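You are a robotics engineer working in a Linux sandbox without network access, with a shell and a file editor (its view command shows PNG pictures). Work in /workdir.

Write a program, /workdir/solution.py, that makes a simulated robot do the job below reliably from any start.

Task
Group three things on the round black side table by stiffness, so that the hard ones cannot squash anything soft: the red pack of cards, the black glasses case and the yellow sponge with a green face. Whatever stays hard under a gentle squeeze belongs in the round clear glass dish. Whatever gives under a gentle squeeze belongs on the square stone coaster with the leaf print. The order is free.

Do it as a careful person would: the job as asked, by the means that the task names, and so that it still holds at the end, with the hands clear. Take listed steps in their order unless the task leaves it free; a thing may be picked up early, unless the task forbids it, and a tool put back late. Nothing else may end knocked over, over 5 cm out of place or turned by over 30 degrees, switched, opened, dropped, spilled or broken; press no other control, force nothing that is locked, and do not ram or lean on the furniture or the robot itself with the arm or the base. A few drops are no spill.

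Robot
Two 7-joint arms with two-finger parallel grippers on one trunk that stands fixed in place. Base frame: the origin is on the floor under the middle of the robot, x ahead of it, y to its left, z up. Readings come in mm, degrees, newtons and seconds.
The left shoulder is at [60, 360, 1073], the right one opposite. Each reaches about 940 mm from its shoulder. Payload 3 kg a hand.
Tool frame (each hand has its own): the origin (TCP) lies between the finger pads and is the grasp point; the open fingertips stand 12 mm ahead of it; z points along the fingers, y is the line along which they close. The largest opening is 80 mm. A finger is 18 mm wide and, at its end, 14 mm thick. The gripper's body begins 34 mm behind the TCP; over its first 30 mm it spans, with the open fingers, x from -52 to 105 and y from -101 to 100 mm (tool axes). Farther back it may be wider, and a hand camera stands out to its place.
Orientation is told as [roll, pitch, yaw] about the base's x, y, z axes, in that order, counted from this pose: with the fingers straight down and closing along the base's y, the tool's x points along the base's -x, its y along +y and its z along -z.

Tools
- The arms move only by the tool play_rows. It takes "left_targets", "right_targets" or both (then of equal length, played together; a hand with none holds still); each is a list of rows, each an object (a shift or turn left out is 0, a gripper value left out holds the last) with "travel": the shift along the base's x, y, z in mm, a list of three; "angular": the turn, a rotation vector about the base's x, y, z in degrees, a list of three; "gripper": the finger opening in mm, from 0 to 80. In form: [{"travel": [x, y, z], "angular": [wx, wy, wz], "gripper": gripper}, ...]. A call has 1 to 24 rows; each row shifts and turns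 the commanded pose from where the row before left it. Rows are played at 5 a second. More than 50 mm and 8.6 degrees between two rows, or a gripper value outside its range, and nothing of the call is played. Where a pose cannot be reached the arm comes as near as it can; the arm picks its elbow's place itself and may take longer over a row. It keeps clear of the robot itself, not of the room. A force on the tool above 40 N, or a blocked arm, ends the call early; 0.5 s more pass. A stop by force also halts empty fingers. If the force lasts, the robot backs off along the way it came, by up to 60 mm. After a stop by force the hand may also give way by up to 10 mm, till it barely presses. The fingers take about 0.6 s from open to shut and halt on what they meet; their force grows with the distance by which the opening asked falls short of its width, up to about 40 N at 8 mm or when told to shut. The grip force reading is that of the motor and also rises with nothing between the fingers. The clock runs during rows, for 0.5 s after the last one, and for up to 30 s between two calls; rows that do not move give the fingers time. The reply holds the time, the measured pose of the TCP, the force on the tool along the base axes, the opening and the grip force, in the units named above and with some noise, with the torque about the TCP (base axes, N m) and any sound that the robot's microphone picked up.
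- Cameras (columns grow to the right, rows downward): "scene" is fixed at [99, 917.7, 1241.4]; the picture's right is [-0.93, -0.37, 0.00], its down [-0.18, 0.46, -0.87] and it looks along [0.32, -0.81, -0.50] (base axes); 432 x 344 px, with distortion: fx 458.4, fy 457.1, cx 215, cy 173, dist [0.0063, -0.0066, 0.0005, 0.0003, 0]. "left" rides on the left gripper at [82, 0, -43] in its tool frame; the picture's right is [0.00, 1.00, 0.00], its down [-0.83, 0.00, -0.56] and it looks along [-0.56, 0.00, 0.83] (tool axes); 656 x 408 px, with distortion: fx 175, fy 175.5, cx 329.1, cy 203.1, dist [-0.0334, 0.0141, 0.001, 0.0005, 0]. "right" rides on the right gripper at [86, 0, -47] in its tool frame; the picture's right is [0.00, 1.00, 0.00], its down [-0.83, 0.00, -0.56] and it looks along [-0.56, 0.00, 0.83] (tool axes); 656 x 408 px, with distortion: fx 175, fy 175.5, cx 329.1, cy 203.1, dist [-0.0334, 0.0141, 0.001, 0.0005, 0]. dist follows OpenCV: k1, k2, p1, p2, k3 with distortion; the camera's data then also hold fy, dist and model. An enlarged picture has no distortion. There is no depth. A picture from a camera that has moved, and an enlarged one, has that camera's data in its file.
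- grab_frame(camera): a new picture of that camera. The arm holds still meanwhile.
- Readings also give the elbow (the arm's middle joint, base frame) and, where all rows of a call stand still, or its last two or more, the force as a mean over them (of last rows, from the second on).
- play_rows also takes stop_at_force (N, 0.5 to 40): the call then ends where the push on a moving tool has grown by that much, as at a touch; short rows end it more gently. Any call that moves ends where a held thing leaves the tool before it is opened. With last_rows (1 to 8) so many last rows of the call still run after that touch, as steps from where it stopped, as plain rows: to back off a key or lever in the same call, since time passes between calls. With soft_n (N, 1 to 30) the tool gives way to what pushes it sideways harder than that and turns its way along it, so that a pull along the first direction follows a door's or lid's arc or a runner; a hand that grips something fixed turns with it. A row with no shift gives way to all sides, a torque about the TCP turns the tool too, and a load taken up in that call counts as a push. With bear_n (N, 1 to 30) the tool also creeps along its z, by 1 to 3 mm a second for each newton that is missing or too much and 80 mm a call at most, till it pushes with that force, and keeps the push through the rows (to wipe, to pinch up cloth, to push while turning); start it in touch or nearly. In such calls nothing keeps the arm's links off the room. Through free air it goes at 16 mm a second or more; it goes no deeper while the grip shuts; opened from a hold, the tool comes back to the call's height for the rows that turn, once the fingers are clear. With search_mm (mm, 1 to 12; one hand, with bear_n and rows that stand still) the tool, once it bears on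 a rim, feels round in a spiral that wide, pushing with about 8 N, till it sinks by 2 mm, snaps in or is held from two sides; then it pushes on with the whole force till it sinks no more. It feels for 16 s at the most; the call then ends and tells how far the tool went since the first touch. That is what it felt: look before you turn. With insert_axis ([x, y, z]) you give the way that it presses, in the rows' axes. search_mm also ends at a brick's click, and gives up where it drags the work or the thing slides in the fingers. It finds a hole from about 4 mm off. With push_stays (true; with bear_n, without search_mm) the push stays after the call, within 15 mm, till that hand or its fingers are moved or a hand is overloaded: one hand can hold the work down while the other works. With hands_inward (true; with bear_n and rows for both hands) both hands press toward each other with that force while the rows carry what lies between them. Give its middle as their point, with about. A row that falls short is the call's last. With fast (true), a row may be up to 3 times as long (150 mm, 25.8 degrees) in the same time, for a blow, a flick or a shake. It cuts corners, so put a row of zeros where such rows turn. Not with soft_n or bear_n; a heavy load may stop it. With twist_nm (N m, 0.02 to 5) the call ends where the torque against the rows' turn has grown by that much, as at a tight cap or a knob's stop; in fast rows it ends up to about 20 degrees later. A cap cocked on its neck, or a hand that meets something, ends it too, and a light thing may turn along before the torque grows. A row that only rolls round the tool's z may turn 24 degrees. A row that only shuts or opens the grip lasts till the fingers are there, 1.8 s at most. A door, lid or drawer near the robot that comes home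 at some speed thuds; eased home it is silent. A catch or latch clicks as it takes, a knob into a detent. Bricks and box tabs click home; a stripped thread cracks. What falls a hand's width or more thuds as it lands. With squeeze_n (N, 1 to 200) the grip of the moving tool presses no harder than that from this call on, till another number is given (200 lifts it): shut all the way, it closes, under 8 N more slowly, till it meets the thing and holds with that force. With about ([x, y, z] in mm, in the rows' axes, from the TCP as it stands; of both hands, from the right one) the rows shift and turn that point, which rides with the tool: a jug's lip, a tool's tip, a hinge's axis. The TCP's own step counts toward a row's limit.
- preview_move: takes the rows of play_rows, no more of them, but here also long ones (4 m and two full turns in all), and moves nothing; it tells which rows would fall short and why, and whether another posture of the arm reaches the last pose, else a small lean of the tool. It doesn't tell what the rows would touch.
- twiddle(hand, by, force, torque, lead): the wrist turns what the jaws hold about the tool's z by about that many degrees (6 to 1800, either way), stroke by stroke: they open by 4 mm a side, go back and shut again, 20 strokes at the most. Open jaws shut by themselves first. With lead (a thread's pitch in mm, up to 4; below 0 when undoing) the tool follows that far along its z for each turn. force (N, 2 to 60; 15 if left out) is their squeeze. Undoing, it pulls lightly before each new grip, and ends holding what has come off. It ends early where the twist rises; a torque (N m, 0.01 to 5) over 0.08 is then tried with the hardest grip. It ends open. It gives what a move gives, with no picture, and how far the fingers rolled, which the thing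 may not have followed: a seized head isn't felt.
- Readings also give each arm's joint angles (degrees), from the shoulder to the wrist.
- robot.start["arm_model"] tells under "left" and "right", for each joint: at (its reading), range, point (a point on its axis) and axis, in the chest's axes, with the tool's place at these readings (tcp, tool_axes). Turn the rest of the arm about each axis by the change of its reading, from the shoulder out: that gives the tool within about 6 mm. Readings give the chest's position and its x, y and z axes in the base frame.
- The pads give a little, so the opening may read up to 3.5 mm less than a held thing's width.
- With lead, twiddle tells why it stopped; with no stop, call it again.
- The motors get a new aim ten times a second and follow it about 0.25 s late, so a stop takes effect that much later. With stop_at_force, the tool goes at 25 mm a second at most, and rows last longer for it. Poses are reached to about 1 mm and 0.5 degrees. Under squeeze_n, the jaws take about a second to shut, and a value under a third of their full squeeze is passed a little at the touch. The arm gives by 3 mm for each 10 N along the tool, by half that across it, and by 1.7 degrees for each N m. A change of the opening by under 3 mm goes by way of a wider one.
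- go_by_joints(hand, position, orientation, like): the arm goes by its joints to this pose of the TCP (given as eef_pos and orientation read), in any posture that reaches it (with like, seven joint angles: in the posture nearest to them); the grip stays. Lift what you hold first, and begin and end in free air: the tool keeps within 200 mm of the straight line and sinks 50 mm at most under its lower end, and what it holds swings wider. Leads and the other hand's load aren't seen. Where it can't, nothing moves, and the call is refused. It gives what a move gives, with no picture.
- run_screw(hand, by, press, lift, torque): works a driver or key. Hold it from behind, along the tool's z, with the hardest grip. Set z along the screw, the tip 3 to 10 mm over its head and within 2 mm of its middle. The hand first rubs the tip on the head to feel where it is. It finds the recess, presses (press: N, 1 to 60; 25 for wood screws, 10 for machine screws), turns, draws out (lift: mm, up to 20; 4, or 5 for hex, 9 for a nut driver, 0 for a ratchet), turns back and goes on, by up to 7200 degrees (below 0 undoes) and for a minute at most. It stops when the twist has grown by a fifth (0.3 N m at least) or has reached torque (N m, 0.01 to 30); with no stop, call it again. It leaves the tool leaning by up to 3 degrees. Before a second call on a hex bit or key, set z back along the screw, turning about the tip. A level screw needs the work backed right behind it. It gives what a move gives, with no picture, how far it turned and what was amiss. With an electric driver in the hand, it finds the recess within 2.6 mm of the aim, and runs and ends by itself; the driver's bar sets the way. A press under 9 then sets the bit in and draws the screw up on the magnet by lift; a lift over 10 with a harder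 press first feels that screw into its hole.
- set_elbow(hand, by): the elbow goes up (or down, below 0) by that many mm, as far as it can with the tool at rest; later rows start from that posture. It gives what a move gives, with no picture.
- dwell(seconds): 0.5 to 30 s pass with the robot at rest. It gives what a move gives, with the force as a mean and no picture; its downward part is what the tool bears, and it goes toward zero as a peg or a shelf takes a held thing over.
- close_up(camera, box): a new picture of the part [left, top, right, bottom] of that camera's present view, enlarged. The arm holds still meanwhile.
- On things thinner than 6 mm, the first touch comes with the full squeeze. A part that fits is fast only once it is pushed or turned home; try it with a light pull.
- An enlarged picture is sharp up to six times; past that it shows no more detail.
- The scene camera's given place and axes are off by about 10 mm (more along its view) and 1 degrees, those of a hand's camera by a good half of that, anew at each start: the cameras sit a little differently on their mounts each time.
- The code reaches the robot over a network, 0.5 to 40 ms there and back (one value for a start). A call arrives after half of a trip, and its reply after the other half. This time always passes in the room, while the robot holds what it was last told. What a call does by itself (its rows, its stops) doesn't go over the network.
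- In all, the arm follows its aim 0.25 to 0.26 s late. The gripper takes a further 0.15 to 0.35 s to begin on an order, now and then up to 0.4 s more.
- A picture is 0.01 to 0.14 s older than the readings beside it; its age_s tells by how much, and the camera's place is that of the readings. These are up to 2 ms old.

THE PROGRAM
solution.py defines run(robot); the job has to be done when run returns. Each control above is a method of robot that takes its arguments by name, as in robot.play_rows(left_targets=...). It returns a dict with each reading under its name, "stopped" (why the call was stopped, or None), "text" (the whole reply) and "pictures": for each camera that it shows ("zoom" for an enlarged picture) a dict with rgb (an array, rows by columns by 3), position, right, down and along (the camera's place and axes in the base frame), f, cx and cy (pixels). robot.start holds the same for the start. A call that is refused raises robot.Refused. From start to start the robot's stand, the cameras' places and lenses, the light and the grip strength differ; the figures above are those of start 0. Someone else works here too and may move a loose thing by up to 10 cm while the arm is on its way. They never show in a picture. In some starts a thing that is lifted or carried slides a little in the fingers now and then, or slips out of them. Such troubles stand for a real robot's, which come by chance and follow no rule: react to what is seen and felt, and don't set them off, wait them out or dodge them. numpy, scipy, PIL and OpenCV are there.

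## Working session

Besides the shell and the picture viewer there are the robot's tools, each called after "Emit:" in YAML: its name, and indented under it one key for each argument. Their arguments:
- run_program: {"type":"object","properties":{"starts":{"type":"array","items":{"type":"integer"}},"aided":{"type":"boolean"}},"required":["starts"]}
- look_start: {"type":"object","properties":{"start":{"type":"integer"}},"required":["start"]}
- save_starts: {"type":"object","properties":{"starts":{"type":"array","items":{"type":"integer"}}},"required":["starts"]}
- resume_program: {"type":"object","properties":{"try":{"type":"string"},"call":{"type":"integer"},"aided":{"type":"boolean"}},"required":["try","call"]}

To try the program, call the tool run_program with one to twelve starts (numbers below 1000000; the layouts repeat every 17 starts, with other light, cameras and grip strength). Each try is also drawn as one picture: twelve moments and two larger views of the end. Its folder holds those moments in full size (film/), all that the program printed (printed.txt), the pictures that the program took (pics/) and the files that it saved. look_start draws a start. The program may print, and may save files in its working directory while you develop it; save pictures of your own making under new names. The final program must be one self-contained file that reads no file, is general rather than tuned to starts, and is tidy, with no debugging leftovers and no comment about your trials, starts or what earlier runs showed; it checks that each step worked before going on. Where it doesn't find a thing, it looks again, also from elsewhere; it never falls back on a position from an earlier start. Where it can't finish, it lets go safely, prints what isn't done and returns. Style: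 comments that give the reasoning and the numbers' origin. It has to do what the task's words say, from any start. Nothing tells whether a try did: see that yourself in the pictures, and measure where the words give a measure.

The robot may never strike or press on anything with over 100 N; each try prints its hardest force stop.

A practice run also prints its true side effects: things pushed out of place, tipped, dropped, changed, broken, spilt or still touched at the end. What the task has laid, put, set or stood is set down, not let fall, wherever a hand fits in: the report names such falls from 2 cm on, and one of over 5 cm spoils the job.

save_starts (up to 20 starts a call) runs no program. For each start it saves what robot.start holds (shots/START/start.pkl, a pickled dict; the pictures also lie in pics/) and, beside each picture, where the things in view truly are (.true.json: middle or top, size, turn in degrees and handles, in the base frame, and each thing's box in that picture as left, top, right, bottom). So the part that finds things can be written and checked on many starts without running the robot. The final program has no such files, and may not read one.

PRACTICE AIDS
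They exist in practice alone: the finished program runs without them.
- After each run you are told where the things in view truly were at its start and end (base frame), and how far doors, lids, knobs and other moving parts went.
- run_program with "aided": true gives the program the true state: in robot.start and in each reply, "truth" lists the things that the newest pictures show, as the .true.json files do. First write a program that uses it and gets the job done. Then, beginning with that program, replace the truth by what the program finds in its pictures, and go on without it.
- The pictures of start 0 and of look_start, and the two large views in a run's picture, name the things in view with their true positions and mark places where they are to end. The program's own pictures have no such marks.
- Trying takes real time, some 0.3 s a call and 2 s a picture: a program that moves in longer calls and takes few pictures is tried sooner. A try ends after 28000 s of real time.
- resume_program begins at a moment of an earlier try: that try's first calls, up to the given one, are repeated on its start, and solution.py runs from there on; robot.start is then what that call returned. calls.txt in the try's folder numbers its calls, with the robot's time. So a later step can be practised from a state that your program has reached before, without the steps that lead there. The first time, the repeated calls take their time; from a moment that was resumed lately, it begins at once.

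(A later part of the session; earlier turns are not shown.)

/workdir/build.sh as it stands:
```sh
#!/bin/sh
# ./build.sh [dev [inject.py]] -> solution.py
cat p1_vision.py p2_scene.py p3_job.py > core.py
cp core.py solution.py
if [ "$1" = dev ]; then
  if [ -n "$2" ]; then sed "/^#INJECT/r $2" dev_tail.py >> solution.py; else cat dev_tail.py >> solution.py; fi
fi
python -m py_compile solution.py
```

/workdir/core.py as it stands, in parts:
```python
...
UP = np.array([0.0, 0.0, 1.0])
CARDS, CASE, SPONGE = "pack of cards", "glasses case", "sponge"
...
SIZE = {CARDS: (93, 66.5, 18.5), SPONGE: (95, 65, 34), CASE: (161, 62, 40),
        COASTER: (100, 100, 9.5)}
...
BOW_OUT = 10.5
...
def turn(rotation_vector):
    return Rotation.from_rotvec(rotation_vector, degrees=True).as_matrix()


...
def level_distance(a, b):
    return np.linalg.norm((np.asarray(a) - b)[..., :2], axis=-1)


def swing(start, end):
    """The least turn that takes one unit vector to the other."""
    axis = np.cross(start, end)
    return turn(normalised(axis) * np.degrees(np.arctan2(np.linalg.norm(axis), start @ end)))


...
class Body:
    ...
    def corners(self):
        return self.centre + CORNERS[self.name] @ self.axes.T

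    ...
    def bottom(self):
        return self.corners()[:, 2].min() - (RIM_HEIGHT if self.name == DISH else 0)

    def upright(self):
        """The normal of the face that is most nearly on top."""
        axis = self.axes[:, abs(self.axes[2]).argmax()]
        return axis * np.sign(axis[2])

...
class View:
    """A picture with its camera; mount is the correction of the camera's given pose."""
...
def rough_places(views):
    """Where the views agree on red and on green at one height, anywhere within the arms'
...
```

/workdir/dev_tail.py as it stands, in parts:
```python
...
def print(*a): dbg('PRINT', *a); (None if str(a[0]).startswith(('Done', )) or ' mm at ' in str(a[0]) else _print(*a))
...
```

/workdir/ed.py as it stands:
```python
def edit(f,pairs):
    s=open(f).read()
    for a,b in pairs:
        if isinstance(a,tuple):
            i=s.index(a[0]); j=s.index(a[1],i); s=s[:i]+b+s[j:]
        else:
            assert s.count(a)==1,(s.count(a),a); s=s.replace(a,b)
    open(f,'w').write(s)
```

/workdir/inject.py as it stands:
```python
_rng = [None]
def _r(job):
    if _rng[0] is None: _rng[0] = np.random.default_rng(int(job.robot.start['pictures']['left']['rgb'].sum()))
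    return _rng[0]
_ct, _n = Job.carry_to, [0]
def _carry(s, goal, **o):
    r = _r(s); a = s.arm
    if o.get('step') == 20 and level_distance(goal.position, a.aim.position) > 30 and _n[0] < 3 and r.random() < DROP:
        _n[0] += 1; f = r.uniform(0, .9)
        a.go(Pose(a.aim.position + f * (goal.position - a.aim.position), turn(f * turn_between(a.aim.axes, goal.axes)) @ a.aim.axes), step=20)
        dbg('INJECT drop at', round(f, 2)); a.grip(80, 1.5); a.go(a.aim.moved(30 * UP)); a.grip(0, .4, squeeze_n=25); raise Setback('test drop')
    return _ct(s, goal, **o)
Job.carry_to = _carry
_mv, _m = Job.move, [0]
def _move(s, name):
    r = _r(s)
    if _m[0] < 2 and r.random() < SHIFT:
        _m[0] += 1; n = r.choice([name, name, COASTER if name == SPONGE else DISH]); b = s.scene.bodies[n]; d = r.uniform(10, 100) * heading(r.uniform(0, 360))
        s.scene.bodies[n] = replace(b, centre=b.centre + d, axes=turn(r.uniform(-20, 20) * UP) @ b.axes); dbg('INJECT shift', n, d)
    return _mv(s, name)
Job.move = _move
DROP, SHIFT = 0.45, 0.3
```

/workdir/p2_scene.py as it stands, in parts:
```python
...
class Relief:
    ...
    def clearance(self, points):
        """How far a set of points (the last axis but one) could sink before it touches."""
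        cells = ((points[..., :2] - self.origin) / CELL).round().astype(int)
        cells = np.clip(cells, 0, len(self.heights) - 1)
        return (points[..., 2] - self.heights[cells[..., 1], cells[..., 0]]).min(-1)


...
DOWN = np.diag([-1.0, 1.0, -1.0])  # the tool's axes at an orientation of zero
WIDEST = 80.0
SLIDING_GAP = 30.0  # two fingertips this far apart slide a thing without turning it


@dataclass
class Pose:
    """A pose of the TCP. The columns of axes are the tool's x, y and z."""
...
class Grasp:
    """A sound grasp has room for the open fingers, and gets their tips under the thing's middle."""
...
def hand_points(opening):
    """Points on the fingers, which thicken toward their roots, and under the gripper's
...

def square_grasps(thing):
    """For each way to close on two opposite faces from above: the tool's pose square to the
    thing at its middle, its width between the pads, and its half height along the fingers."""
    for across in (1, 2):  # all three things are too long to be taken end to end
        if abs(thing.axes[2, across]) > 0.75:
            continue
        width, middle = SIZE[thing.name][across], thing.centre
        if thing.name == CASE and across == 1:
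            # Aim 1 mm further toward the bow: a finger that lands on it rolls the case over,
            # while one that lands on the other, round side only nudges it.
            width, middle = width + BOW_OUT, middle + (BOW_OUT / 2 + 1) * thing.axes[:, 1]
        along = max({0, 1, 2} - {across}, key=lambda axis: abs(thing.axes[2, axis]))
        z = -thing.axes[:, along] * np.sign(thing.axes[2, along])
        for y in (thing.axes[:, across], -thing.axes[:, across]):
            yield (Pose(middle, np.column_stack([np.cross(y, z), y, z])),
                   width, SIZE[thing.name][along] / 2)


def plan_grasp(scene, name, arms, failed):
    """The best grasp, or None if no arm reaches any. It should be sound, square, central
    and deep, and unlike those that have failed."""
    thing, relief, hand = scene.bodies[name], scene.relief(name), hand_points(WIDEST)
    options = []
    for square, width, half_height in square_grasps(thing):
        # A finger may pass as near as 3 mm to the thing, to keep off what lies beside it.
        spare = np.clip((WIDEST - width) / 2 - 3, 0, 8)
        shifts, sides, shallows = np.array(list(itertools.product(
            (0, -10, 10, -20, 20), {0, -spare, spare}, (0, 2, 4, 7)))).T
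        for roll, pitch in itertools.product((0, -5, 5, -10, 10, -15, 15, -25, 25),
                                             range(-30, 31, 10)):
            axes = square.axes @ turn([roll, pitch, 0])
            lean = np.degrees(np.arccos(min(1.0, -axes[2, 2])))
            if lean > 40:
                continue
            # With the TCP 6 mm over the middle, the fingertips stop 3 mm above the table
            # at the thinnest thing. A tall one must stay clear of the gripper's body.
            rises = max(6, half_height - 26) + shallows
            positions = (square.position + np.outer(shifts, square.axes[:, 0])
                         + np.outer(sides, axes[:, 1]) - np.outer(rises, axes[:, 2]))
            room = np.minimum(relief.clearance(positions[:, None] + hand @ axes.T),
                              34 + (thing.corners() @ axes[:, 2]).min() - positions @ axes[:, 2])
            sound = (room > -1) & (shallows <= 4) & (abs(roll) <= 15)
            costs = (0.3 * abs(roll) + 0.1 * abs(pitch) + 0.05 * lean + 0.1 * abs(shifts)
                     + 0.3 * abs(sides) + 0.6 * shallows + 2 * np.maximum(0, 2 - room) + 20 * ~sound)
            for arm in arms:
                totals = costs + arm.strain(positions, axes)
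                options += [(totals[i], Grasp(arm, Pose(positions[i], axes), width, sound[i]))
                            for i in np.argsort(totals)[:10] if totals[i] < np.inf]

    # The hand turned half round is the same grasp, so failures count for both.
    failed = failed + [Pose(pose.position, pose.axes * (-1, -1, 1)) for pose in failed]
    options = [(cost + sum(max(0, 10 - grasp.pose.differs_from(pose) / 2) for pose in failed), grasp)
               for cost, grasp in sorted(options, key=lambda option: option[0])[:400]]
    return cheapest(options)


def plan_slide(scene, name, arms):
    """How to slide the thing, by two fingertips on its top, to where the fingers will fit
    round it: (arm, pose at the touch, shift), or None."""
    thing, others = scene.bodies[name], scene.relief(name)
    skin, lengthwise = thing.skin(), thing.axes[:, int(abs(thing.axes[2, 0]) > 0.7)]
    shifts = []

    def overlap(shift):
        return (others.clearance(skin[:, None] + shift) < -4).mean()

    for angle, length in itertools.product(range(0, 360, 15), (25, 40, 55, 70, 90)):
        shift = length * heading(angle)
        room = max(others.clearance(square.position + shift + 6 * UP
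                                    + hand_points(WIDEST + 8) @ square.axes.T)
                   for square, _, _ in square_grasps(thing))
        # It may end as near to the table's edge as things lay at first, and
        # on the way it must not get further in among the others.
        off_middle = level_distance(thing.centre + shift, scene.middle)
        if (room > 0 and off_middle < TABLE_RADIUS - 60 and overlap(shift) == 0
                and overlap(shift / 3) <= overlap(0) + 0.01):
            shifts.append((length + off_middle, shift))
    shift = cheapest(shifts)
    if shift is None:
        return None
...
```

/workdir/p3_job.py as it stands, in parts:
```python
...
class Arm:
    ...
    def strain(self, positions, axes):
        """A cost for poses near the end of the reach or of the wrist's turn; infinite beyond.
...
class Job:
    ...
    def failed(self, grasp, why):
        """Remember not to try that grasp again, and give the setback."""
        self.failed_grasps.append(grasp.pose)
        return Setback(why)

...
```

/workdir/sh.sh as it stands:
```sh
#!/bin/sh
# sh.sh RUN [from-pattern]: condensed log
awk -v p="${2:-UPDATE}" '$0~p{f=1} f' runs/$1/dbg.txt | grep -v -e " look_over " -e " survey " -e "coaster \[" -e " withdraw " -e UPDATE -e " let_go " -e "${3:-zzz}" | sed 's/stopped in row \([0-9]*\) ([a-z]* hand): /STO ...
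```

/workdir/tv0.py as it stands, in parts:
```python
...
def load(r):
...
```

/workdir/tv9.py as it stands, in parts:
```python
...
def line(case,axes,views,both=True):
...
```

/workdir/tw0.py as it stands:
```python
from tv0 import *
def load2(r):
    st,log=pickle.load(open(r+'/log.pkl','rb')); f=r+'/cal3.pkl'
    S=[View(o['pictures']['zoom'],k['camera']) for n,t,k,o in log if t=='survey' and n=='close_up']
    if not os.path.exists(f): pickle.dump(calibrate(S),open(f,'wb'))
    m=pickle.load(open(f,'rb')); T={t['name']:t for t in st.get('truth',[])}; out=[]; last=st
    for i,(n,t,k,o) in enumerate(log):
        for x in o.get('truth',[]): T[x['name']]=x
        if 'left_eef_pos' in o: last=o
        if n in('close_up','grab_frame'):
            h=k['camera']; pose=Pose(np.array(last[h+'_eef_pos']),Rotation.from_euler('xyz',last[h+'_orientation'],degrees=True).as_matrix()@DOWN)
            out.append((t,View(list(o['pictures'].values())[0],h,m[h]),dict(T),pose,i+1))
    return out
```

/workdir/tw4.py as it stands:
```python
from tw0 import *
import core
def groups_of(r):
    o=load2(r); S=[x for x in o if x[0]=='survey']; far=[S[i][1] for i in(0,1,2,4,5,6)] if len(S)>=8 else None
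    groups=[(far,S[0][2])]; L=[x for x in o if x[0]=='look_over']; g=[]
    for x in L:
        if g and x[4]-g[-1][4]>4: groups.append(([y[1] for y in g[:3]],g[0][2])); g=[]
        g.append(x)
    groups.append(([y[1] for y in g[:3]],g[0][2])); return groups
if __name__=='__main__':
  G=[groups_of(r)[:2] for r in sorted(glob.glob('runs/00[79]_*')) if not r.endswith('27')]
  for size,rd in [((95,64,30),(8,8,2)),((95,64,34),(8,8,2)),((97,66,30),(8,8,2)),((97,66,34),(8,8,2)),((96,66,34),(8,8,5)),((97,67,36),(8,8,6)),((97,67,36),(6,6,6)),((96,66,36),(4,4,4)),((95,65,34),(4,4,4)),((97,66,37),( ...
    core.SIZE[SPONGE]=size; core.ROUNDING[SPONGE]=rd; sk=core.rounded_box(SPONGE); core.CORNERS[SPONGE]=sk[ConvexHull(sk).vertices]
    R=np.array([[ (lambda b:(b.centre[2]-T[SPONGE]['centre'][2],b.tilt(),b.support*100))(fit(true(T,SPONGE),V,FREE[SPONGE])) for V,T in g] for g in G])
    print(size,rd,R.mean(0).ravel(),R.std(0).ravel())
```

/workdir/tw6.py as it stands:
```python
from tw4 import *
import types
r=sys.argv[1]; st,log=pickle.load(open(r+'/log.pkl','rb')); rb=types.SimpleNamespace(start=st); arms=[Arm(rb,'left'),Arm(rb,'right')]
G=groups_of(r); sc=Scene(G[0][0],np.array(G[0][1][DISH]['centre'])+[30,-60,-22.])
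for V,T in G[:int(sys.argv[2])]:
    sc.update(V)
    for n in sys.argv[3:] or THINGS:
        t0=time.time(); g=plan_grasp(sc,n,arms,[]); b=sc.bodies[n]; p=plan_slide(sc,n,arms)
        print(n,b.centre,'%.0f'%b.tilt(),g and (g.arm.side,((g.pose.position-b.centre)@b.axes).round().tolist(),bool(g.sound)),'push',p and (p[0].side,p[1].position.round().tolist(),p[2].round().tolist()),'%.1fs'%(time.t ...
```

```bash
cd /workdir && export OMP_NUM_THREADS=1 && python - <<'E'
from ed import edit
edit('p2_scene.py',[
(("def square_grasps(","    # The hand turned half round"),'''def square_grasps(thing):
    """For each way to close on two opposite faces from above: the tool's axes square to the
    thing, its width between the pads, how far the middle of that width is off its centre along
    the tool's y, and its half height along the fingers."""
    for across in (1, 2):  # all three things are too long to be taken end to end
        if abs(thing.axes[2, across]) > 0.75:
            continue
        width, aside = SIZE[thing.name][across], 0.0
        if thing.name == CASE and across == 1:
            # Aim 1 mm further toward the bow: a finger that lands on it rolls the case over,
            # while one that lands on the other, round side only nudges it.
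            width, aside = width + BOW_OUT, BOW_OUT / 2 + 1
        along = max({0, 1, 2} - {across}, key=lambda axis: abs(thing.axes[2, axis]))
        z = -thing.axes[:, along] * np.sign(thing.axes[2, along])
        for sign in (1, -1):
            y = sign * thing.axes[:, across]
            yield (np.column_stack([np.cross(y, z), y, z]), width, sign * aside,
                   SIZE[thing.name][along] / 2)


def plan_grasp(scene, name, arms, failed):
    """The best grasp, or None if no arm reaches any. It should be sound, square, central
    and deep, and unlike those that have failed."""
    thing, relief, hand = scene.bodies[name], scene.relief(name), hand_points(WIDEST)
    # The round case is gripped as well at any roll, but only below its widest line.
    roll_cost, most_roll = (0.1, 25) if name == CASE else (0.3, 15)
    options = []
    for square, width, aside, half_height in square_grasps(thing):
        # A finger may pass as near as 3 mm to the thing, to keep off what lies beside it.
        spare = np.clip((WIDEST - width) / 2 - 3, 0, 8)
        shifts, sides, shallows = np.array(list(itertools.product(
            (0, -10, 10, -20, 20), {0, -spare, spare}, (0, 2, 4, 7, 10)))).T
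        # A tall thing must stay clear of the gripper's body, 34 mm behind the TCP.
        rises = max(GRASP_RISE[name], half_height - 26) + shallows
        for roll, pitch in itertools.product(range(-25, 26, 5), range(-30, 31, 10)):
            axes = square @ turn([roll, pitch, 0])
            lean = np.degrees(np.arccos(min(1.0, -axes[2, 2])))
            if lean > 40:
                continue
            positions = (thing.centre + np.outer(shifts, square[:, 0])
                         + np.outer(aside + sides, axes[:, 1]) - np.outer(rises, axes[:, 2]))
            room = np.minimum(relief.clearance(positions[:, None] + hand @ axes.T),
                              34 + (thing.corners() @ axes[:, 2]).min() - positions @ axes[:, 2])
            sound = (room > -1) & (shallows <= 4) & (abs(roll) <= most_roll)
            costs = (roll_cost * abs(roll) + 0.1 * (abs(pitch) + lean + abs(shifts))
                     + 0.3 * abs(sides) + 0.6 * shallows + 2 * np.maximum(0, 2 - room) + 20 * ~sound)
            for arm in arms:
                totals = costs + arm.strain(positions, axes)
                options += [(totals[i], Grasp(arm, Pose(positions[i], axes), width, sound[i]))
                            for i in np.argsort(totals)[:10] if totals[i] < np.inf]
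'''),
("WIDEST = 80.0\n",'''WIDEST = 80.0
# How far over a thing's middle the TCP goes. The fingertips, 12 mm ahead, then stop 3 mm
# above the table at the cards, and 9 mm at the thicker two.
GRASP_RISE = {CARDS: 6, SPONGE: 4, CASE: 1}
'''),
('''    skin, lengthwise = thing.skin(), thing.axes[:, int(abs(thing.axes[2, 0]) > 0.7)]
    shifts = []
''','''    # Wherever it lies now, it will end level on the table or on the dish's floor.
    level = replace(thing, axes=swing(thing.upright(), UP) @ thing.axes)
    level = replace(level, centre=level.centre + max(0, scene.middle[2] - level.bottom()) * UP)
    skin, shifts = level.skin(), []
'''),
('''        room = max(others.clearance(square.position + shift + 6 * UP
                                    + hand_points(WIDEST + 8) @ square.axes.T)
                   for square, _, _ in square_grasps(thing))
''','''        room = max(others.clearance(level.centre + shift + 6 * UP + aside * square[:, 1]
                                    + hand_points(WIDEST + 8) @ square.T)
                   for square, _, aside, _ in square_grasps(level))
'''),
('''    options = []
    for y, pitch in itertools.product((lengthwise''','''    lengthwise, options = thing.axes[:, int(abs(thing.axes[2, 0]) > 0.7)], []
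    for y, pitch in itertools.product((lengthwise'''),
])
E
./build.sh dev; python tw6.py runs/010_start29 1; python tw6.py runs/015_start29 9 "glasses case"
```

```text
sponge [542.7  93.4 560.8] 0 ('left', [-0.0, 0.0, 4.0], True) push None 0.3s
pack of cards [653.9 -94.9 546.6] 0 ('right', [0.0, -0.0, 6.0], True) push ('right', [654.0, -95.0, 568.0], [-13.0, -22.0, 0.0]) 0.3s
glasses case [717.2  31.6 557.3] 0 ('left', [0.0, 6.0, 0.0], True) push ('left', [717.0, 32.0, 589.0], [0.0, 25.0, 0.0]) 0.2s
glasses case [660.5  52.6 560.4] 3 ('left', [20.0, 8.0, -9.0], False) push ('left', [660.0, 53.0, 592.0], [-0.0, -70.0, 0.0]) 0.2s
glasses case [660.6  52.7 560.4] 3 ('left', [20.0, 8.0, -9.0], False) push ('left', [661.0, 53.0, 592.0], [14.0, -53.0, 0.0]) 0.2s
glasses case [660.9  52.6 559.6] 4 ('left', [20.0, 8.0, -9.0], False) push ('left', [661.0, 53.0, 592.0], [-0.0, -70.0, 0.0]) 0.2s
glasses case [661.1  53.7 557.9] 9 ('left', [20.0, 9.0, -8.0], False) push ('left', [661.0, 54.0, 590.0], [-0.0, -70.0, 0.0]) 0.2s
glasses case [683.1  44.9 558. ] 1 ('left', [0.0, 8.0, -10.0], False) push ('left', [683.0, 45.0, 590.0], [10.0, -39.0, 0.0]) 0.2s
glasses case [696.1   9.8 556.9] 26 ('left', [0.0, 7.0, -1.0], True) push ('left', [696.0, 10.0, 591.0], [-18.0, -18.0, 0.0]) 0.2s
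glasses case [721.    9.9 555.3] 1 ('right', [-22.0, 6.0, -5.0], True) push ('left', [721.0, 10.0, 587.0], [-25.0, 0.0, 0.0]) 0.2s
glasses case [583.3  96.2 576.9] 45 ('left', [2.0, 10.0, -7.0], False) push None 0.1s
```

```bash
cd /workdir && ./build.sh dev inject.py
```

```text
(no output)
```

Emit:
run_program:
  starts: [29,40,41,42,43,44,45,46,47,48]
  aided: true

```text
start 29: the program ran to its end; ended at 239 s after 141 calls; force stops 0; side effects: none; picture: runs/016_start29/film.png
truly, at the start (base frame, mm): sponge middle [544.0, 94.0, 557.0]; stone coaster middle [535.0, -76.0, 540.0], turned -163.0 degrees; pack of cards middle [654.0, -95.0, 544.0], turned -45.0 degrees; glass dish middle [544.0, 94.0, 557.0], turned -160.0 degrees; glasses case middle [718.0, 32.0, 555.0], turned -105.0 degrees
truly, at the end (base frame, mm): sponge middle [536.0, -76.0, 561.0]; stone coaster middle [535.0, -76.0, 540.0], turned -163.0 degrees; pack of cards middle [516.0, 115.0, 557.0], turned -40.0 degrees; glass dish middle [543.0, 95.0, 557.0], turned -160.0 degrees; glasses case middle [561.0, 82.0, 569.0], turned -130.0 degrees
The pack of cards needs another try: it isn't where it was seen.
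The pack of cards needs another try: it slipped out of the fingers.

start 40: the program ran to its end; ended at 333 s after 185 calls; force stops 1, the hardest at 40 N; side effects: none; picture: runs/016_start40/film.png
truly, at the start (base frame, mm): sponge middle [473.0, 94.0, 557.0]; stone coaster middle [465.0, -76.0, 540.0], turned -163.0 degrees; pack of cards middle [583.0, -95.0, 544.0], turned -45.0 degrees; glass dish middle [473.0, 94.0, 557.0], turned -160.0 degrees; glasses case middle [647.0, 32.0, 555.0], turned -105.0 degrees; lattice cushion middle [959.0, 140.0, 617.0]; plain lumbar cushion middle [997.0, 26.0, 844.0]
truly, at the end (base frame, mm): sponge middle [463.0, -68.0, 561.0]; stone coaster middle [464.0, -76.0, 540.0], turned -163.0 degrees; pack of cards middle [459.0, 121.0, 556.0], turned -61.0 degrees; glass dish middle [472.0, 94.0, 557.0], turned -160.0 degrees; glasses case middle [483.0, 77.0, 572.0], turned -151.0 degrees
The sponge needs another try: the way is blocked, or the stone coaster has moved.
The sponge needs another try: test drop.
The pack of cards needs another try: test drop.

start 41: the program ran to its end; ended at 429 s after 244 calls; force stops 0; side effects: none; picture: runs/016_start41/film.png
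truly, at the start (base frame, mm): sponge middle [508.0, 129.0, 557.0]; stone coaster middle [500.0, -40.0, 540.0], turned -163.0 degrees; pack of cards middle [619.0, -60.0, 544.0], turned -45.0 degrees; glass dish middle [508.0, 129.0, 557.0], turned -160.0 degrees; glasses case middle [682.0, 67.0, 555.0], turned -105.0 degrees
truly, at the end (base frame, mm): sponge middle [500.0, -41.0, 561.0]; stone coaster middle [500.0, -40.0, 540.0], turned -163.0 degrees; pack of cards middle [476.0, 128.0, 556.0], turned 4.0 degrees; glass dish middle [509.0, 128.0, 557.0], turned -160.0 degrees; glasses case middle [538.0, 134.0, 570.0], turned -83.0 degrees
The sponge needs another try: test drop.
The sponge needs another try: it isn't where it was seen.
The sponge needs another try: it isn't where it was seen.
The glasses case needs another try: test drop.
The glasses case needs another try: test drop.
The glasses case needs another try: it slipped out of the fingers.

start 42: the program ran to its end; ended at 209 s after 117 calls; force stops 0; side effects: none; picture: runs/016_start42/film.png
truly, at the start (base frame, mm): sponge middle [544.0, 94.0, 557.0]; stone coaster middle [535.0, -76.0, 540.0], turned -163.0 degrees; pack of cards middle [654.0, -95.0, 544.0], turned -45.0 degrees; glass dish middle [544.0, 94.0, 557.0], turned -160.0 degrees; glasses case middle [718.0, 32.0, 555.0], turned -105.0 degrees
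truly, at the end (base frame, mm): sponge middle [536.0, -76.0, 561.0]; stone coaster middle [535.0, -76.0, 540.0], turned -163.0 degrees; pack of cards middle [521.0, 113.0, 556.0], turned -41.0 degrees; glass dish middle [546.0, 93.0, 557.0], turned -160.0 degrees; glasses case middle [563.0, 80.0, 570.0], turned -130.0 degrees
The sponge needs another try: it isn't where it was seen.

start 43: the program ran to its end; ended at 545 s after 347 calls; force stops 0; side effects: sponge was let fall 4 cm into its place; picture: runs/016_start43/film.png
truly, at the start (base frame, mm): sponge middle [508.0, 129.0, 557.0]; stone coaster middle [500.0, -40.0, 540.0], turned -163.0 degrees; pack of cards middle [619.0, -60.0, 544.0], turned -45.0 degrees; glass dish middle [508.0, 129.0, 557.0], turned -160.0 degrees; glasses case middle [682.0, 67.0, 555.0], turned -105.0 degrees
truly, at the end (base frame, mm): sponge middle [485.0, -38.0, 561.0]; stone coaster middle [485.0, -40.0, 540.0], turned -161.0 degrees; pack of cards middle [586.0, -1.0, 544.0], turned -36.0 degrees; glass dish middle [508.0, 129.0, 557.0], turned -160.0 degrees; glasses case middle [532.0, 126.0, 566.0], turned -97.0 degrees
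The sponge needs another try: it isn't where it was seen.
The sponge needs another try: test drop.
The pack of cards needs another try: test drop.
The pack of cards needs another try: the fingers closed to 29 mm, not 66.
The pack of cards needs another try: the fingers closed to 43 mm, not 66.
The pack of cards needs another try: the grip didn't hold.
The pack of cards needs another try: the fingers met something on the way down.
The pack of cards needs another try: the fingers met something on the way down.
The pack of cards needs another try: the fingers met something on the way down.
The pack of cards needs another try: the fingers met something on the way down.
The pack of cards needs another try: the fingers met something on the way down.
The pack of cards needs another try: the fingers met something on the way down.
The sponge needs another try: test drop.
NOT DONE: the pack of cards has not been set down in its place.

start 44: the program ran to its end; ended at 328 s after 194 calls; force stops 0; side effects: none; picture: runs/016_start44/film.png
truly, at the start (base frame, mm): sponge middle [544.0, 94.0, 557.0]; stone coaster middle [535.0, -76.0, 540.0], turned -163.0 degrees; pack of cards middle [654.0, -95.0, 544.0], turned -45.0 degrees; glass dish middle [544.0, 94.0, 557.0], turned -160.0 degrees; glasses case middle [718.0, 32.0, 555.0], turned -105.0 degrees
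truly, at the end (base frame, mm): sponge middle [536.0, -76.0, 561.0]; stone coaster middle [535.0, -76.0, 540.0], turned -163.0 degrees; pack of cards middle [504.0, 99.0, 559.0], turned -10.0 degrees; glass dish middle [543.0, 94.0, 557.0], turned -160.0 degrees; glasses case middle [558.0, 91.0, 569.0], turned -100.0 degrees
The sponge needs another try: test drop.
The pack of cards needs another try: it isn't where it was seen.
The pack of cards needs another try: test drop.
The pack of cards needs another try: test drop.

start 45: the program ran to its end; ended at 256 s after 142 calls; force stops 1, the hardest at 40 N; side effects: none; picture: runs/016_start45/film.png
truly, at the start (base frame, mm): sponge middle [508.0, 129.0, 557.0]; stone coaster middle [500.0, -40.0, 540.0], turned -163.0 degrees; pack of cards middle [619.0, -60.0, 544.0], turned -45.0 degrees; glass dish middle [508.0, 129.0, 557.0], turned -160.0 degrees; glasses case middle [682.0, 67.0, 555.0], turned -105.0 degrees
truly, at the end (base frame, mm): sponge middle [498.0, -40.0, 561.0]; stone coaster middle [500.0, -40.0, 540.0], turned -163.0 degrees; pack of cards middle [536.0, 108.0, 557.0], turned -40.0 degrees; glass dish middle [508.0, 129.0, 557.0], turned -160.0 degrees; glasses case middle [488.0, 145.0, 569.0], turned -131.0 degrees
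The sponge needs another try: it isn't where it was seen.
The glasses case needs another try: the grip didn't hold.

start 46: the program ran to its end; ended at 399 s after 234 calls; force stops 0; side effects: sponge was dropped, not set down; sponge was let fall 5 cm into its place; picture: runs/016_start46/film.png
truly, at the start (base frame, mm): sponge middle [544.0, 94.0, 557.0]; stone coaster middle [535.0, -76.0, 540.0], turned -163.0 degrees; pack of cards middle [654.0, -95.0, 544.0], turned -45.0 degrees; glass dish middle [544.0, 94.0, 557.0], turned -160.0 degrees; glasses case middle [718.0, 32.0, 555.0], turned -105.0 degrees
truly, at the end (base frame, mm): sponge middle [537.0, -74.0, 561.0]; stone coaster middle [535.0, -76.0, 540.0], turned -163.0 degrees; pack of cards middle [560.0, 82.0, 556.0], turned -47.0 degrees; glass dish middle [538.0, 108.0, 557.0], turned -159.0 degrees; glasses case middle [519.0, 132.0, 569.0], turned -139.0 degrees
The sponge needs another try: the fingers closed to 55 mm, not 34.
The sponge needs another try: test drop.
The pack of cards needs another try: the way is blocked, or the glass dish has moved.
The pack of cards needs another try: it isn't where it was seen.
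The pack of cards needs another try: it isn't where it was seen.
The pack of cards needs another try: test drop.

start 47: the program ran to its end; ended at 285 s after 165 calls; force stops 0; side effects: none; picture: runs/016_start47/film.png
truly, at the start (base frame, mm): sponge middle [508.0, 129.0, 557.0]; stone coaster middle [500.0, -40.0, 540.0], turned -163.0 degrees; pack of cards middle [619.0, -60.0, 544.0], turned -45.0 degrees; glass dish middle [508.0, 129.0, 557.0], turned -160.0 degrees; glasses case middle [682.0, 67.0, 555.0], turned -105.0 degrees
truly, at the end (base frame, mm): sponge middle [500.0, -41.0, 561.0]; stone coaster middle [500.0, -40.0, 540.0], turned -163.0 degrees; pack of cards middle [490.0, 159.0, 557.0], turned -61.0 degrees; glass dish middle [508.0, 129.0, 557.0], turned -160.0 degrees; glasses case middle [521.0, 110.0, 570.0], turned -150.0 degrees
The pack of cards needs another try: it slipped out of the fingers.
The glasses case needs another try: it isn't where it was seen.
The glasses case needs another try: test drop.

start 48: the program ran to its end; ended at 297 s after 172 calls; force stops 0; side effects: sponge was let fall 5 cm into its place; picture: runs/016_start48/film.png
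truly, at the start (base frame, mm): sponge middle [544.0, 94.0, 557.0]; stone coaster middle [535.0, -76.0, 540.0], turned -163.0 degrees; pack of cards middle [654.0, -95.0, 544.0], turned -45.0 degrees; glass dish middle [544.0, 94.0, 557.0], turned -160.0 degrees; glasses case middle [718.0, 32.0, 555.0], turned -105.0 degrees
truly, at the end (base frame, mm): sponge middle [535.0, -77.0, 561.0]; stone coaster middle [535.0, -76.0, 540.0], turned -163.0 degrees; pack of cards middle [524.0, 119.0, 556.0], turned -49.0 degrees; glass dish middle [545.0, 94.0, 557.0], turned -161.0 degrees; glasses case middle [558.0, 76.0, 570.0], turned -140.0 degrees
The sponge needs another try: test drop.
The sponge needs another try: the fingers closed to 6 mm, not 34.
The sponge needs another try: test drop.
```

```bash
cd /workdir; for s in 40 45; do echo == $s; grep -B5 -A2 -e "40 N" -e "force on the tool w" -e "above" -e "exceed" runs/016_start$s/dbg.txt | cut -c1-200 | head -14; done; grep -h stopped runs/016_*/dbg.txt | sed 's/.*hand): //' | cut -c1-50 | sort | uniq -c
```

```text
== 40
  1 survey l [627.2 265.5 827.4] [0. 0. 0.] gap 79.8 F [0.0, -0.3, -0.3] t 1.1  
  2 survey r [ 429.7 -358.8  842. ] [0. 0. 0.] gap 79.9 F [0.0, 0.0, -0.1] t 2.8  
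  3 survey l [525.5  34.3 799.7] [   4.   -2. -100.] gap 79.8 F [0.3, 0.0, 0.2] t 6.1  
  5 survey l [481.6  -8.6 793.9] [ 4. -7. -9.] gap 79.8 F [-0.9, -0.3, 0.4] t 9.5  
  7 survey l [548.5 154.6 753.9] [-4. 38. 78.] gap 79.8 F [-0.1, -0.2, -0.7] t 13.7  
  9 survey l [583.4 -23.5 587. ] [ 2.  9. 81.] gap 79.7 F [0.5, -1.1, 1.2] t 16.1  stopped in row 9 (left hand): the force on the tool passed its limit at 40 N (the readings
  11 survey r [ 430.2 -358.7  842. ] [0. 0. 0.] gap 79.9 F [0.2, -0.8, 0.0] t 16.9  
  12 survey l [429.8 360.1 840.3] [ 0. -0. -0.] gap 79.8 F [0.0, -0.6, 0.5] t 20.7  
== 45
  1 survey l [564.3 232.9 841.1] [0. 0. 0.] gap 80.0 F [-0.3, 0.3, 0.2] t 1.1  
  2 survey r [ 430.4 -360.1  849.2] [ 0. -0.  0.] gap 80.0 F [-0.2, -0.2, 1.1] t 3.2  
  3 survey l [535.7  56.8 809.2] [  4.  -2. -99.] gap 80.0 F [1.1, 0.5, 0.1] t 6.5  
  5 survey l [494.4  16.  805.6] [  4.  -7. -10.] gap 80.0 F [-0.7, -0.6, 0.1] t 9.9  
  7 survey l [560.  182.1 764.4] [-4. 38. 78.] gap 80.0 F [0.4, 0.5, 0.3] t 14.0  
  9 survey l [625.6   5.  585.9] [ 2.  7. 80.] gap 80.0 F [-0.6, -1.5, 2.9] t 16.5  stopped in row 9 (left hand): the force on the tool passed its limit at 40 N (the readings
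  11 survey r [ 430.5 -360.4  849.3] [0. 0. 0.] gap 80.0 F [0.4, 0.2, -0.1] t 17.2  
  12 survey l [431.7 360.6 848.1] [0. 0. 0.] gap 80.0 F [0.7, 0.3, -0.8] t 21.6  
     42 the force on the tool changed by as much as was as
      2 the force on the tool passed its limit at 40 N (th
      6 the held thing left the tool; the commanded pose i
```

```bash
cd /workdir && ./sh.sh 016_start48 UPDATE "\(cards\|case\|dish\) \[" | awk '/approach cards/{exit} 1' | grep -v " approach "; grep " withdraw " runs/016_start48/dbg.txt | sed -n 16,20p | cut -c1-120
```

```text
 sponge [543.7 94.5 559. ] yaw 45 tilt 0 sup 0.88 ERR [-0.3 0.5 2. ] true yaw None tilt None
GRASP [545.2 96.4 563. ] True sponge [545.2 96.4 559. ] yaw 45 tilt 0 sup 0.85 ERR [1.2 2.4 2. ] true yaw None tilt None
 27 squeeze sponge l [544.2 97.1 563. ] [ 0. -0. -135.] gap 61.7 F [0.2, -0.2, 1.1] 2 
 28 squeeze sponge l [544.2 97.1 563.2] [ 0. -0. -135.] gap 57.4 F [0.4, -0.4, 0.0] 5 
 29 squeeze sponge l [544.1 96.8 563.7] [ 0. -0. -135.] gap 48.7 F [-0.6, -0.1, 0.0] 8 
PRINT The sponge gives: 62 mm at 2 N, 49 mm at 8 N.
 30 transport sponge l [544.8 96.3 575. ] [ 0. -0. -135.] gap 44.5 F [-0.1, -0.5, -0.3] 
 31 transport sponge l [545. 97.6 619. ] [ 0. -0. -135.] gap 42.9 F [0.3, -0.1, -0.4] 
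 32 transport sponge l [537.3 -47.2 620.1] [ 0. 0. -159.] gap 42.9 F [-0.4, 0.0, -0.8] 
INJECT drop at 0.85
 33 transport sponge l [537.3 -47.2 620.2] [ 0. 0. -159.] gap 79.8 F [0.3, -0.2, -0.6] 
 34 transport sponge l [537.1 -45.9 650. ] [ 0. 0. -159.] gap 79.8 F [-0.5, -1.2, 0.2] 
 35 transport sponge l [537. -45.8 650.2] [ 0. 0. -159.] gap 0.2 F [0.0, 0.1, 0.8] 25 
PRINT The sponge needs another try: test drop.
 sponge [545.4 -58.4 578.3] yaw 23 tilt 36 sup 0.68 ERR [ 3.4 -4.4 4.3] true yaw None tilt None
GRASP [528.8 -72.6 587.2] True sponge [545.6 -60.4 578.3] yaw 22 tilt 36 sup 0.54 ERR [-1.4 0.6 15.3] true yaw None tilt None
 55 squeeze sponge r [529.5 -70.4 587.9] [-21. -0. 22.] gap 5.6 F [0.1, 0.5, 0.3] 2 
PRINT The sponge needs another try: the fingers closed to 6 mm, not 34.
 sponge [563.6 -92.7 561. ] yaw 44 tilt 3 sup 0.76 ERR [-0.4 0.3 -0. ] true yaw None tilt None
GRASP [564. -92.9 565. ] True sponge [563.8 -92.9 561. ] yaw 46 tilt 3 sup 0.92 ERR [-0.2 0.1 -0. ] true yaw None tilt None
 74 squeeze sponge r [564. -93.3 565.6] [ 3. 1. 46.] gap 61.8 F [-0.6, -0.7, 0.1] 2 
 75 squeeze sponge r [564. -93.3 565.7] [ 3. 1. 46.] gap 57.1 F [0.0, 0.2, 0.8] 5 
 76 squeeze sponge r [563.9 -93.2 566. ] [ 3. 1. 46.] gap 48.7 F [-0.3, 0.4, 0.4] 8 
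 77 transport sponge r [564.2 -93.6 578. ] [ 3. 1. 46.] gap 43.7 F [-1.2, 0.3, 0.2] 
 78 transport sponge r [564.5 -92.5 621.7] [ 3. 1. 46.] gap 42.7 F [-0.2, -0.8, -0.4] 
 79 transport sponge r [543.2 -79.9 621.6] [ 0. 0. 24.] gap 42.7 F [0.5, 1.0, -0.3] 
INJECT drop at 0.77
 80 transport sponge r [543.2 -79.9 621.6] [ 0. 0. 24.] gap 80.1 F [-0.8, -0.8, -1.0] 
 81 transport sponge r [542.8 -80.2 650.8] [ 0. 0. 24.] gap 80.1 F [-1.2, 0.2, -0.5] 
 82 transport sponge r [542.7 -80.1 650.7] [ 0. 0. 24.] gap 0.0 F [0.4, -0.6, 0.3] 25 
PRINT The sponge needs another try: test drop.
 sponge [543.7 -81.2 562. ] yaw 25 tilt 0 sup 0.84 ERR [-0.3 -0.2 1. ] true yaw None tilt None
GRASP [543.8 -81.9 566. ] True sponge [543.8 -81.9 562. ] yaw 25 tilt 0 sup 0.89 ERR [-0.2 -0.9 1. ] true yaw None tilt None
 100 squeeze sponge r [545.6 -81.7 565.3] [ 0. -0. 25.] gap 56.3 F [-0.2, 0.9, 0.4] 2 
 101 squeeze sponge r [545.6 -81.7 565.3] [ 0. -0. 25.] gap 56.3 F [-0.7, -0.3, 0.7] 5 
 102 squeeze sponge r [545.6 -81.7 565.5] [ 0. -0. 25.] gap 48.4 F [-0.3, 0.1, 0.7] 8 
 103 squeeze sponge r [545.7 -81.7 565.3] [ 0. 0. 25.] gap 39.1 F [0.0, 1.0, 0.4] 11 
 104 transport sponge r [545. -82. 577.2] [ 0. -0. 25.] gap 34.6 F [-0.4, -0.6, 0.1] 
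 105 transport sponge r [544.7 -82.6 617.8] [ 0. 0. 25.] gap 33.7 F [-0.9, 1.1, -0.6] 
 106 transport sponge r [536.5 -76.6 617.7] [-0. 0. 17.] gap 33.7 F [1.0, 0.4, -0.1] 
 108 set_down r [536.5 -76. 564.6] [-0. 0. 17.] gap 33.8 F [0.3, 0.7, 1.3] STOP the force on the tool changed by as much as was asked; 
TOUCH early -0.9 planned [536.2 -76.2 565.5]
 sponge [534.6 -76.7 562. ] yaw 17 tilt 0 sup 0.88 ERR [-0.4 0.3 1. ] true yaw None tilt None
  109 withdraw r [536.2 -76.7 564.9] [ 0.  0. 16.] gap 80.0 F [1.8, 0.3, -0.1] t 195.2  
  110 withdraw r [536.2 -76.6 575.9] [ 0.  0. 16.] gap 80.0 F [-0.2, 0.1, 0.4] t 196.3  
  111 withdraw r [536.2 -76.7 575.9] [ 0.  0. 16.] gap 80.0 F [-1.0, -0.2, 0.2] t 197.4  
  112 withdraw r [535.5 -76.7 614.7] [ 0.  0. 16.] gap 80.0 F [0.0, 0.7, -0.3] t 199.0  
  113 withdraw r [535.7 -77.8 666.5] [ 0.  0. 16.] gap 80.0 F [0.7, 0.5, 0.3] t 200.1  
```

```bash
cd /workdir && export OMP_NUM_THREADS=1 && python - <<'E'
import pickle
for s in (48,46,43):
  st,log=pickle.load(open(f'runs/016_start{s}/log.pkl','rb')); print(s); last=None
  for i,(n,t,k,o) in enumerate(log):
    c=[x for x in o.get('truth',[]) if x['name']=='sponge']
    if n!='play_rows' or not c: continue
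    h='left' if 'left_targets' in k else 'right'; cur=c[0]['centre']+[c[0]['top_z']]
    if cur!=last and (i>95 or s==46): print(' ',i+1,t[:9],o[h+'_eef_pos'],o[h+'_finger_gap'],cur)
    last=cur
E
cat > tw7.py <<'E'
from tw0 import *
for r in sorted(glob.glob('runs/010_*')+glob.glob('runs/016_*')):
    st,log=pickle.load(open(r+'/log.pkl','rb')); T={t['name']:t for t in st['truth']}
    S=[View(o['pictures']['zoom'],k['camera']) for n,t,k,o in log if t=='survey' and n=='close_up']
    F=[View(p,c) for c,p in st['pictures'].items()]; tc=np.array(T[CARDS]['centre']); ts=np.array(T[SPONGE]['centre'])
    s=r[-11:]
    for V in (F,S[:3],F+S[:3],S[:3]+S[4:7]):
        p=rough_places(V); s+='  None' if p is None else '  z%4.0f xy%3.0f%3.0f'%(p[0][2],level_distance(p[0],tc),level_distance(p[1],ts))
    print(s)
E
python tw7.py
```

```text
48
  100 squeeze s [545.6, -81.7, 565.3] 56.3 [544.0, -82.0, 561.0, 577.0]
  103 squeeze s [545.7, -81.7, 565.3] 39.1 [545.0, -82.0, 561.0, 577.0]
  104 transport [545.0, -82.0, 577.2] 34.6 [544.0, -83.0, 572.0, 589.0]
  105 transport [544.7, -82.6, 617.8] 33.7 [544.0, -83.0, 613.0, 629.0]
  106 transport [536.5, -76.6, 617.7] 33.7 [536.0, -77.0, 613.0, 629.0]
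  108 set_down [536.5, -76.0, 564.6] 33.8 [535.0, -76.0, 561.0, 578.0]
  109 withdraw [536.2, -76.7, 564.9] 80.0 [535.0, -77.0, 561.0, 576.0]
46
  1 survey [632.6, 208.5, 876.0] 80.1 [544.0, 94.0, 557.0, 573.0]
  12 survey [430.0, 361.3, 848.3] 80.1 [533.0, 113.0, 557.0, 573.0]
  26 approach  [541.4, 108.3, 580.6] 80.1 [533.0, 113.0, 558.0, 574.0]
  27 squeeze s [541.5, 108.2, 580.6] 55.2 [539.0, 108.0, 557.0, 573.0]
  29 let_go [541.9, 107.5, 577.7] 55.2 [540.0, 107.0, 557.0, 573.0]
  30 withdraw [541.8, 107.9, 577.2] 80.0 [536.0, 111.0, 564.0, 589.0]
  31 withdraw [541.9, 106.5, 589.2] 80.0 [539.0, 108.0, 557.0, 573.0]
  48 squeeze s [535.9, 109.1, 558.1] 59.1 [537.0, 110.0, 557.0, 573.0]
  49 squeeze s [535.9, 109.2, 558.1] 54.0 [537.0, 110.0, 558.0, 573.0]
  50 squeeze s [535.9, 109.2, 558.1] 49.7 [537.0, 110.0, 558.0, 574.0]
  51 transport [535.8, 108.8, 569.8] 49.7 [537.0, 110.0, 569.0, 585.0]
  52 transport [535.7, 108.5, 620.1] 49.7 [537.0, 109.0, 620.0, 636.0]
  53 transport [535.6, -42.7, 619.5] 49.7 [537.0, -42.0, 619.0, 636.0]
  54 transport [535.6, -42.6, 619.5] 79.9 [533.0, -45.0, 561.0, 576.0]
  189 squeeze s [514.7, -52.2, 565.8] 56.7 [533.0, -45.0, 561.0, 577.0]
  191 transport [516.3, -52.8, 577.9] 50.2 [535.0, -45.0, 572.0, 589.0]
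  192 transport [515.0, -53.2, 617.9] 50.2 [534.0, -46.0, 612.0, 629.0]
  193 transport [517.7, -80.6, 617.8] 50.2 [537.0, -75.0, 612.0, 629.0]
  195 set_down [518.1, -80.4, 565.3] 50.2 [537.0, -75.0, 561.0, 577.0]
  196 withdraw [518.1, -80.5, 565.3] 79.9 [537.0, -74.0, 561.0, 576.0]
43
  104 squeeze p [624.7, -43.1, 563.7] 28.8 [516.0, 0.0, 577.0, 610.0]
  124 squeeze p [615.1, -25.9, 563.8] 42.6 [515.0, 0.0, 577.0, 610.0]
  126 let_go [614.7, -25.5, 564.3] 38.5 [513.0, 0.0, 578.0, 611.0]
  147 transport [615.8, -5.7, 567.7] 42.7 [505.0, 0.0, 579.0, 614.0]
  148 let_go [616.0, -5.8, 568.5] 0.0 [498.0, -2.0, 580.0, 616.0]
  149 withdraw [616.2, -5.9, 567.8] 80.0 [497.0, 2.0, 580.0, 615.0]
  276 squeeze s [496.0, 2.2, 581.5] 61.6 [497.0, 3.0, 580.0, 615.0]
  278 squeeze s [496.0, 2.2, 581.5] 47.7 [497.0, 3.0, 580.0, 616.0]
  279 transport [496.5, 2.3, 593.4] 47.7 [497.0, 3.0, 592.0, 627.0]
  280 transport [496.9, 1.1, 633.5] 47.7 [498.0, 2.0, 632.0, 668.0]
  281 transport [496.4, -0.3, 633.1] 47.7 [497.0, 1.0, 632.0, 667.0]
  282 transport [496.4, -0.2, 633.1] 80.1 [499.0, -9.0, 576.0, 607.0]
  304 squeeze s [497.3, -10.8, 579.7] 48.9 [499.0, -10.0, 576.0, 607.0]
  305 transport [497.6, -10.6, 591.6] 48.9 [499.0, -9.0, 587.0, 619.0]
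  306 transport [497.2, -9.8, 631.7] 48.9 [499.0, -8.0, 627.0, 659.0]
  307 transport [484.9, -40.6, 631.4] 48.9 [486.0, -40.0, 626.0, 646.0]
  309 set_down [484.9, -40.7, 566.6] 48.9 [486.0, -40.0, 563.0, 582.0]
  310 withdraw [485.0, -40.7, 566.5] 80.0 [485.0, -38.0, 561.0, 576.0]
010_start21  z 540 xy 14  4  z 440 xy 60 16  z 540 xy 14  4  z 540 xy 18  8
010_start27  z 550 xy 18  8  z 520 xy 10  2  z 550 xy 15  2  z 540 xy 18 10
010_start29  z 560 xy 18  8  z 500 xy 13  2  z 560 xy 15  6  z 550 xy 18  2
010_start30  z 550 xy 20  4  z 440 xy 60  8  z 550 xy 12  4  z 540 xy 13  8
010_start31  z 540 xy  2  8  z 490 xy 20 10  z 550 xy  7 10  z 530 xy 12 10
010_start32  z 550 xy 12 10  z 460 xy 49 10  z 550 xy 12  2  z 560 xy  7  2
010_start33  z 540 xy 17 10  z 550 xy  7 13  z 550 xy 10 10  z 550 xy  7 10
010_start34  z 550 xy  7 12  z 460 xy 48 10  z 550 xy  7  2  z 530 xy 18 10
010_start35  z 560 xy 18  4  z 460 xy 46 16  z 560 xy 13  4  z 530 xy 14  8
010_start36  z 540 xy 25 10  z 510 xy 10  2  z 540 xy 15  2  z 540 xy 12  2
010_start37  z 540 xy 11  9  z 480 xy 30 10  z 540 xy 11  9  z 540 xy 11  2
010_start38  z 560 xy 13  8  z 490 xy 24 16  z 540 xy 12  8  z 530 xy 18  8
016_start29  z 560 xy 18  8  z 500 xy 13  2  z 560 xy 15  6  z 540 xy 12  2
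016_start40  z 540 xy  9 12  z 430 xy 66 20  z 540 xy 11 10  z 540 xy 11 10
016_start41  z 540 xy 24  8  z 520 xy  6  4  z 540 xy 18  4  z 540 xy 13  4
016_start42  z 550 xy 21  2  z 530 xy 10  2  z 550 xy 16  2  z 550 xy  7  2
016_start43  z 540 xy 18  4  z 480 xy 24  4  z 540 xy 13  4  z 540 xy 13  4
016_start44  z 550 xy 25 10  z 480 xy 31  2  z 550 xy 18  2  z 540 xy 18  2
016_start45  z 550 xy 27 17  z 440 xy 57 16  z 550 xy 19 10  z 540 xy 18  8
016_start46  z 560 xy 16 10  z 440 xy 60  2  z 550 xy 15 10  z 540 xy 12 13
016_start47  z 540 xy 13  8  z 550 xy 12  4  z 540 xy 13  4  z 550 xy 13  4
016_start48  z 540 xy 12  2  z 520 xy 10  8  z 540 xy 12  2  z 540 xy 18  2
```

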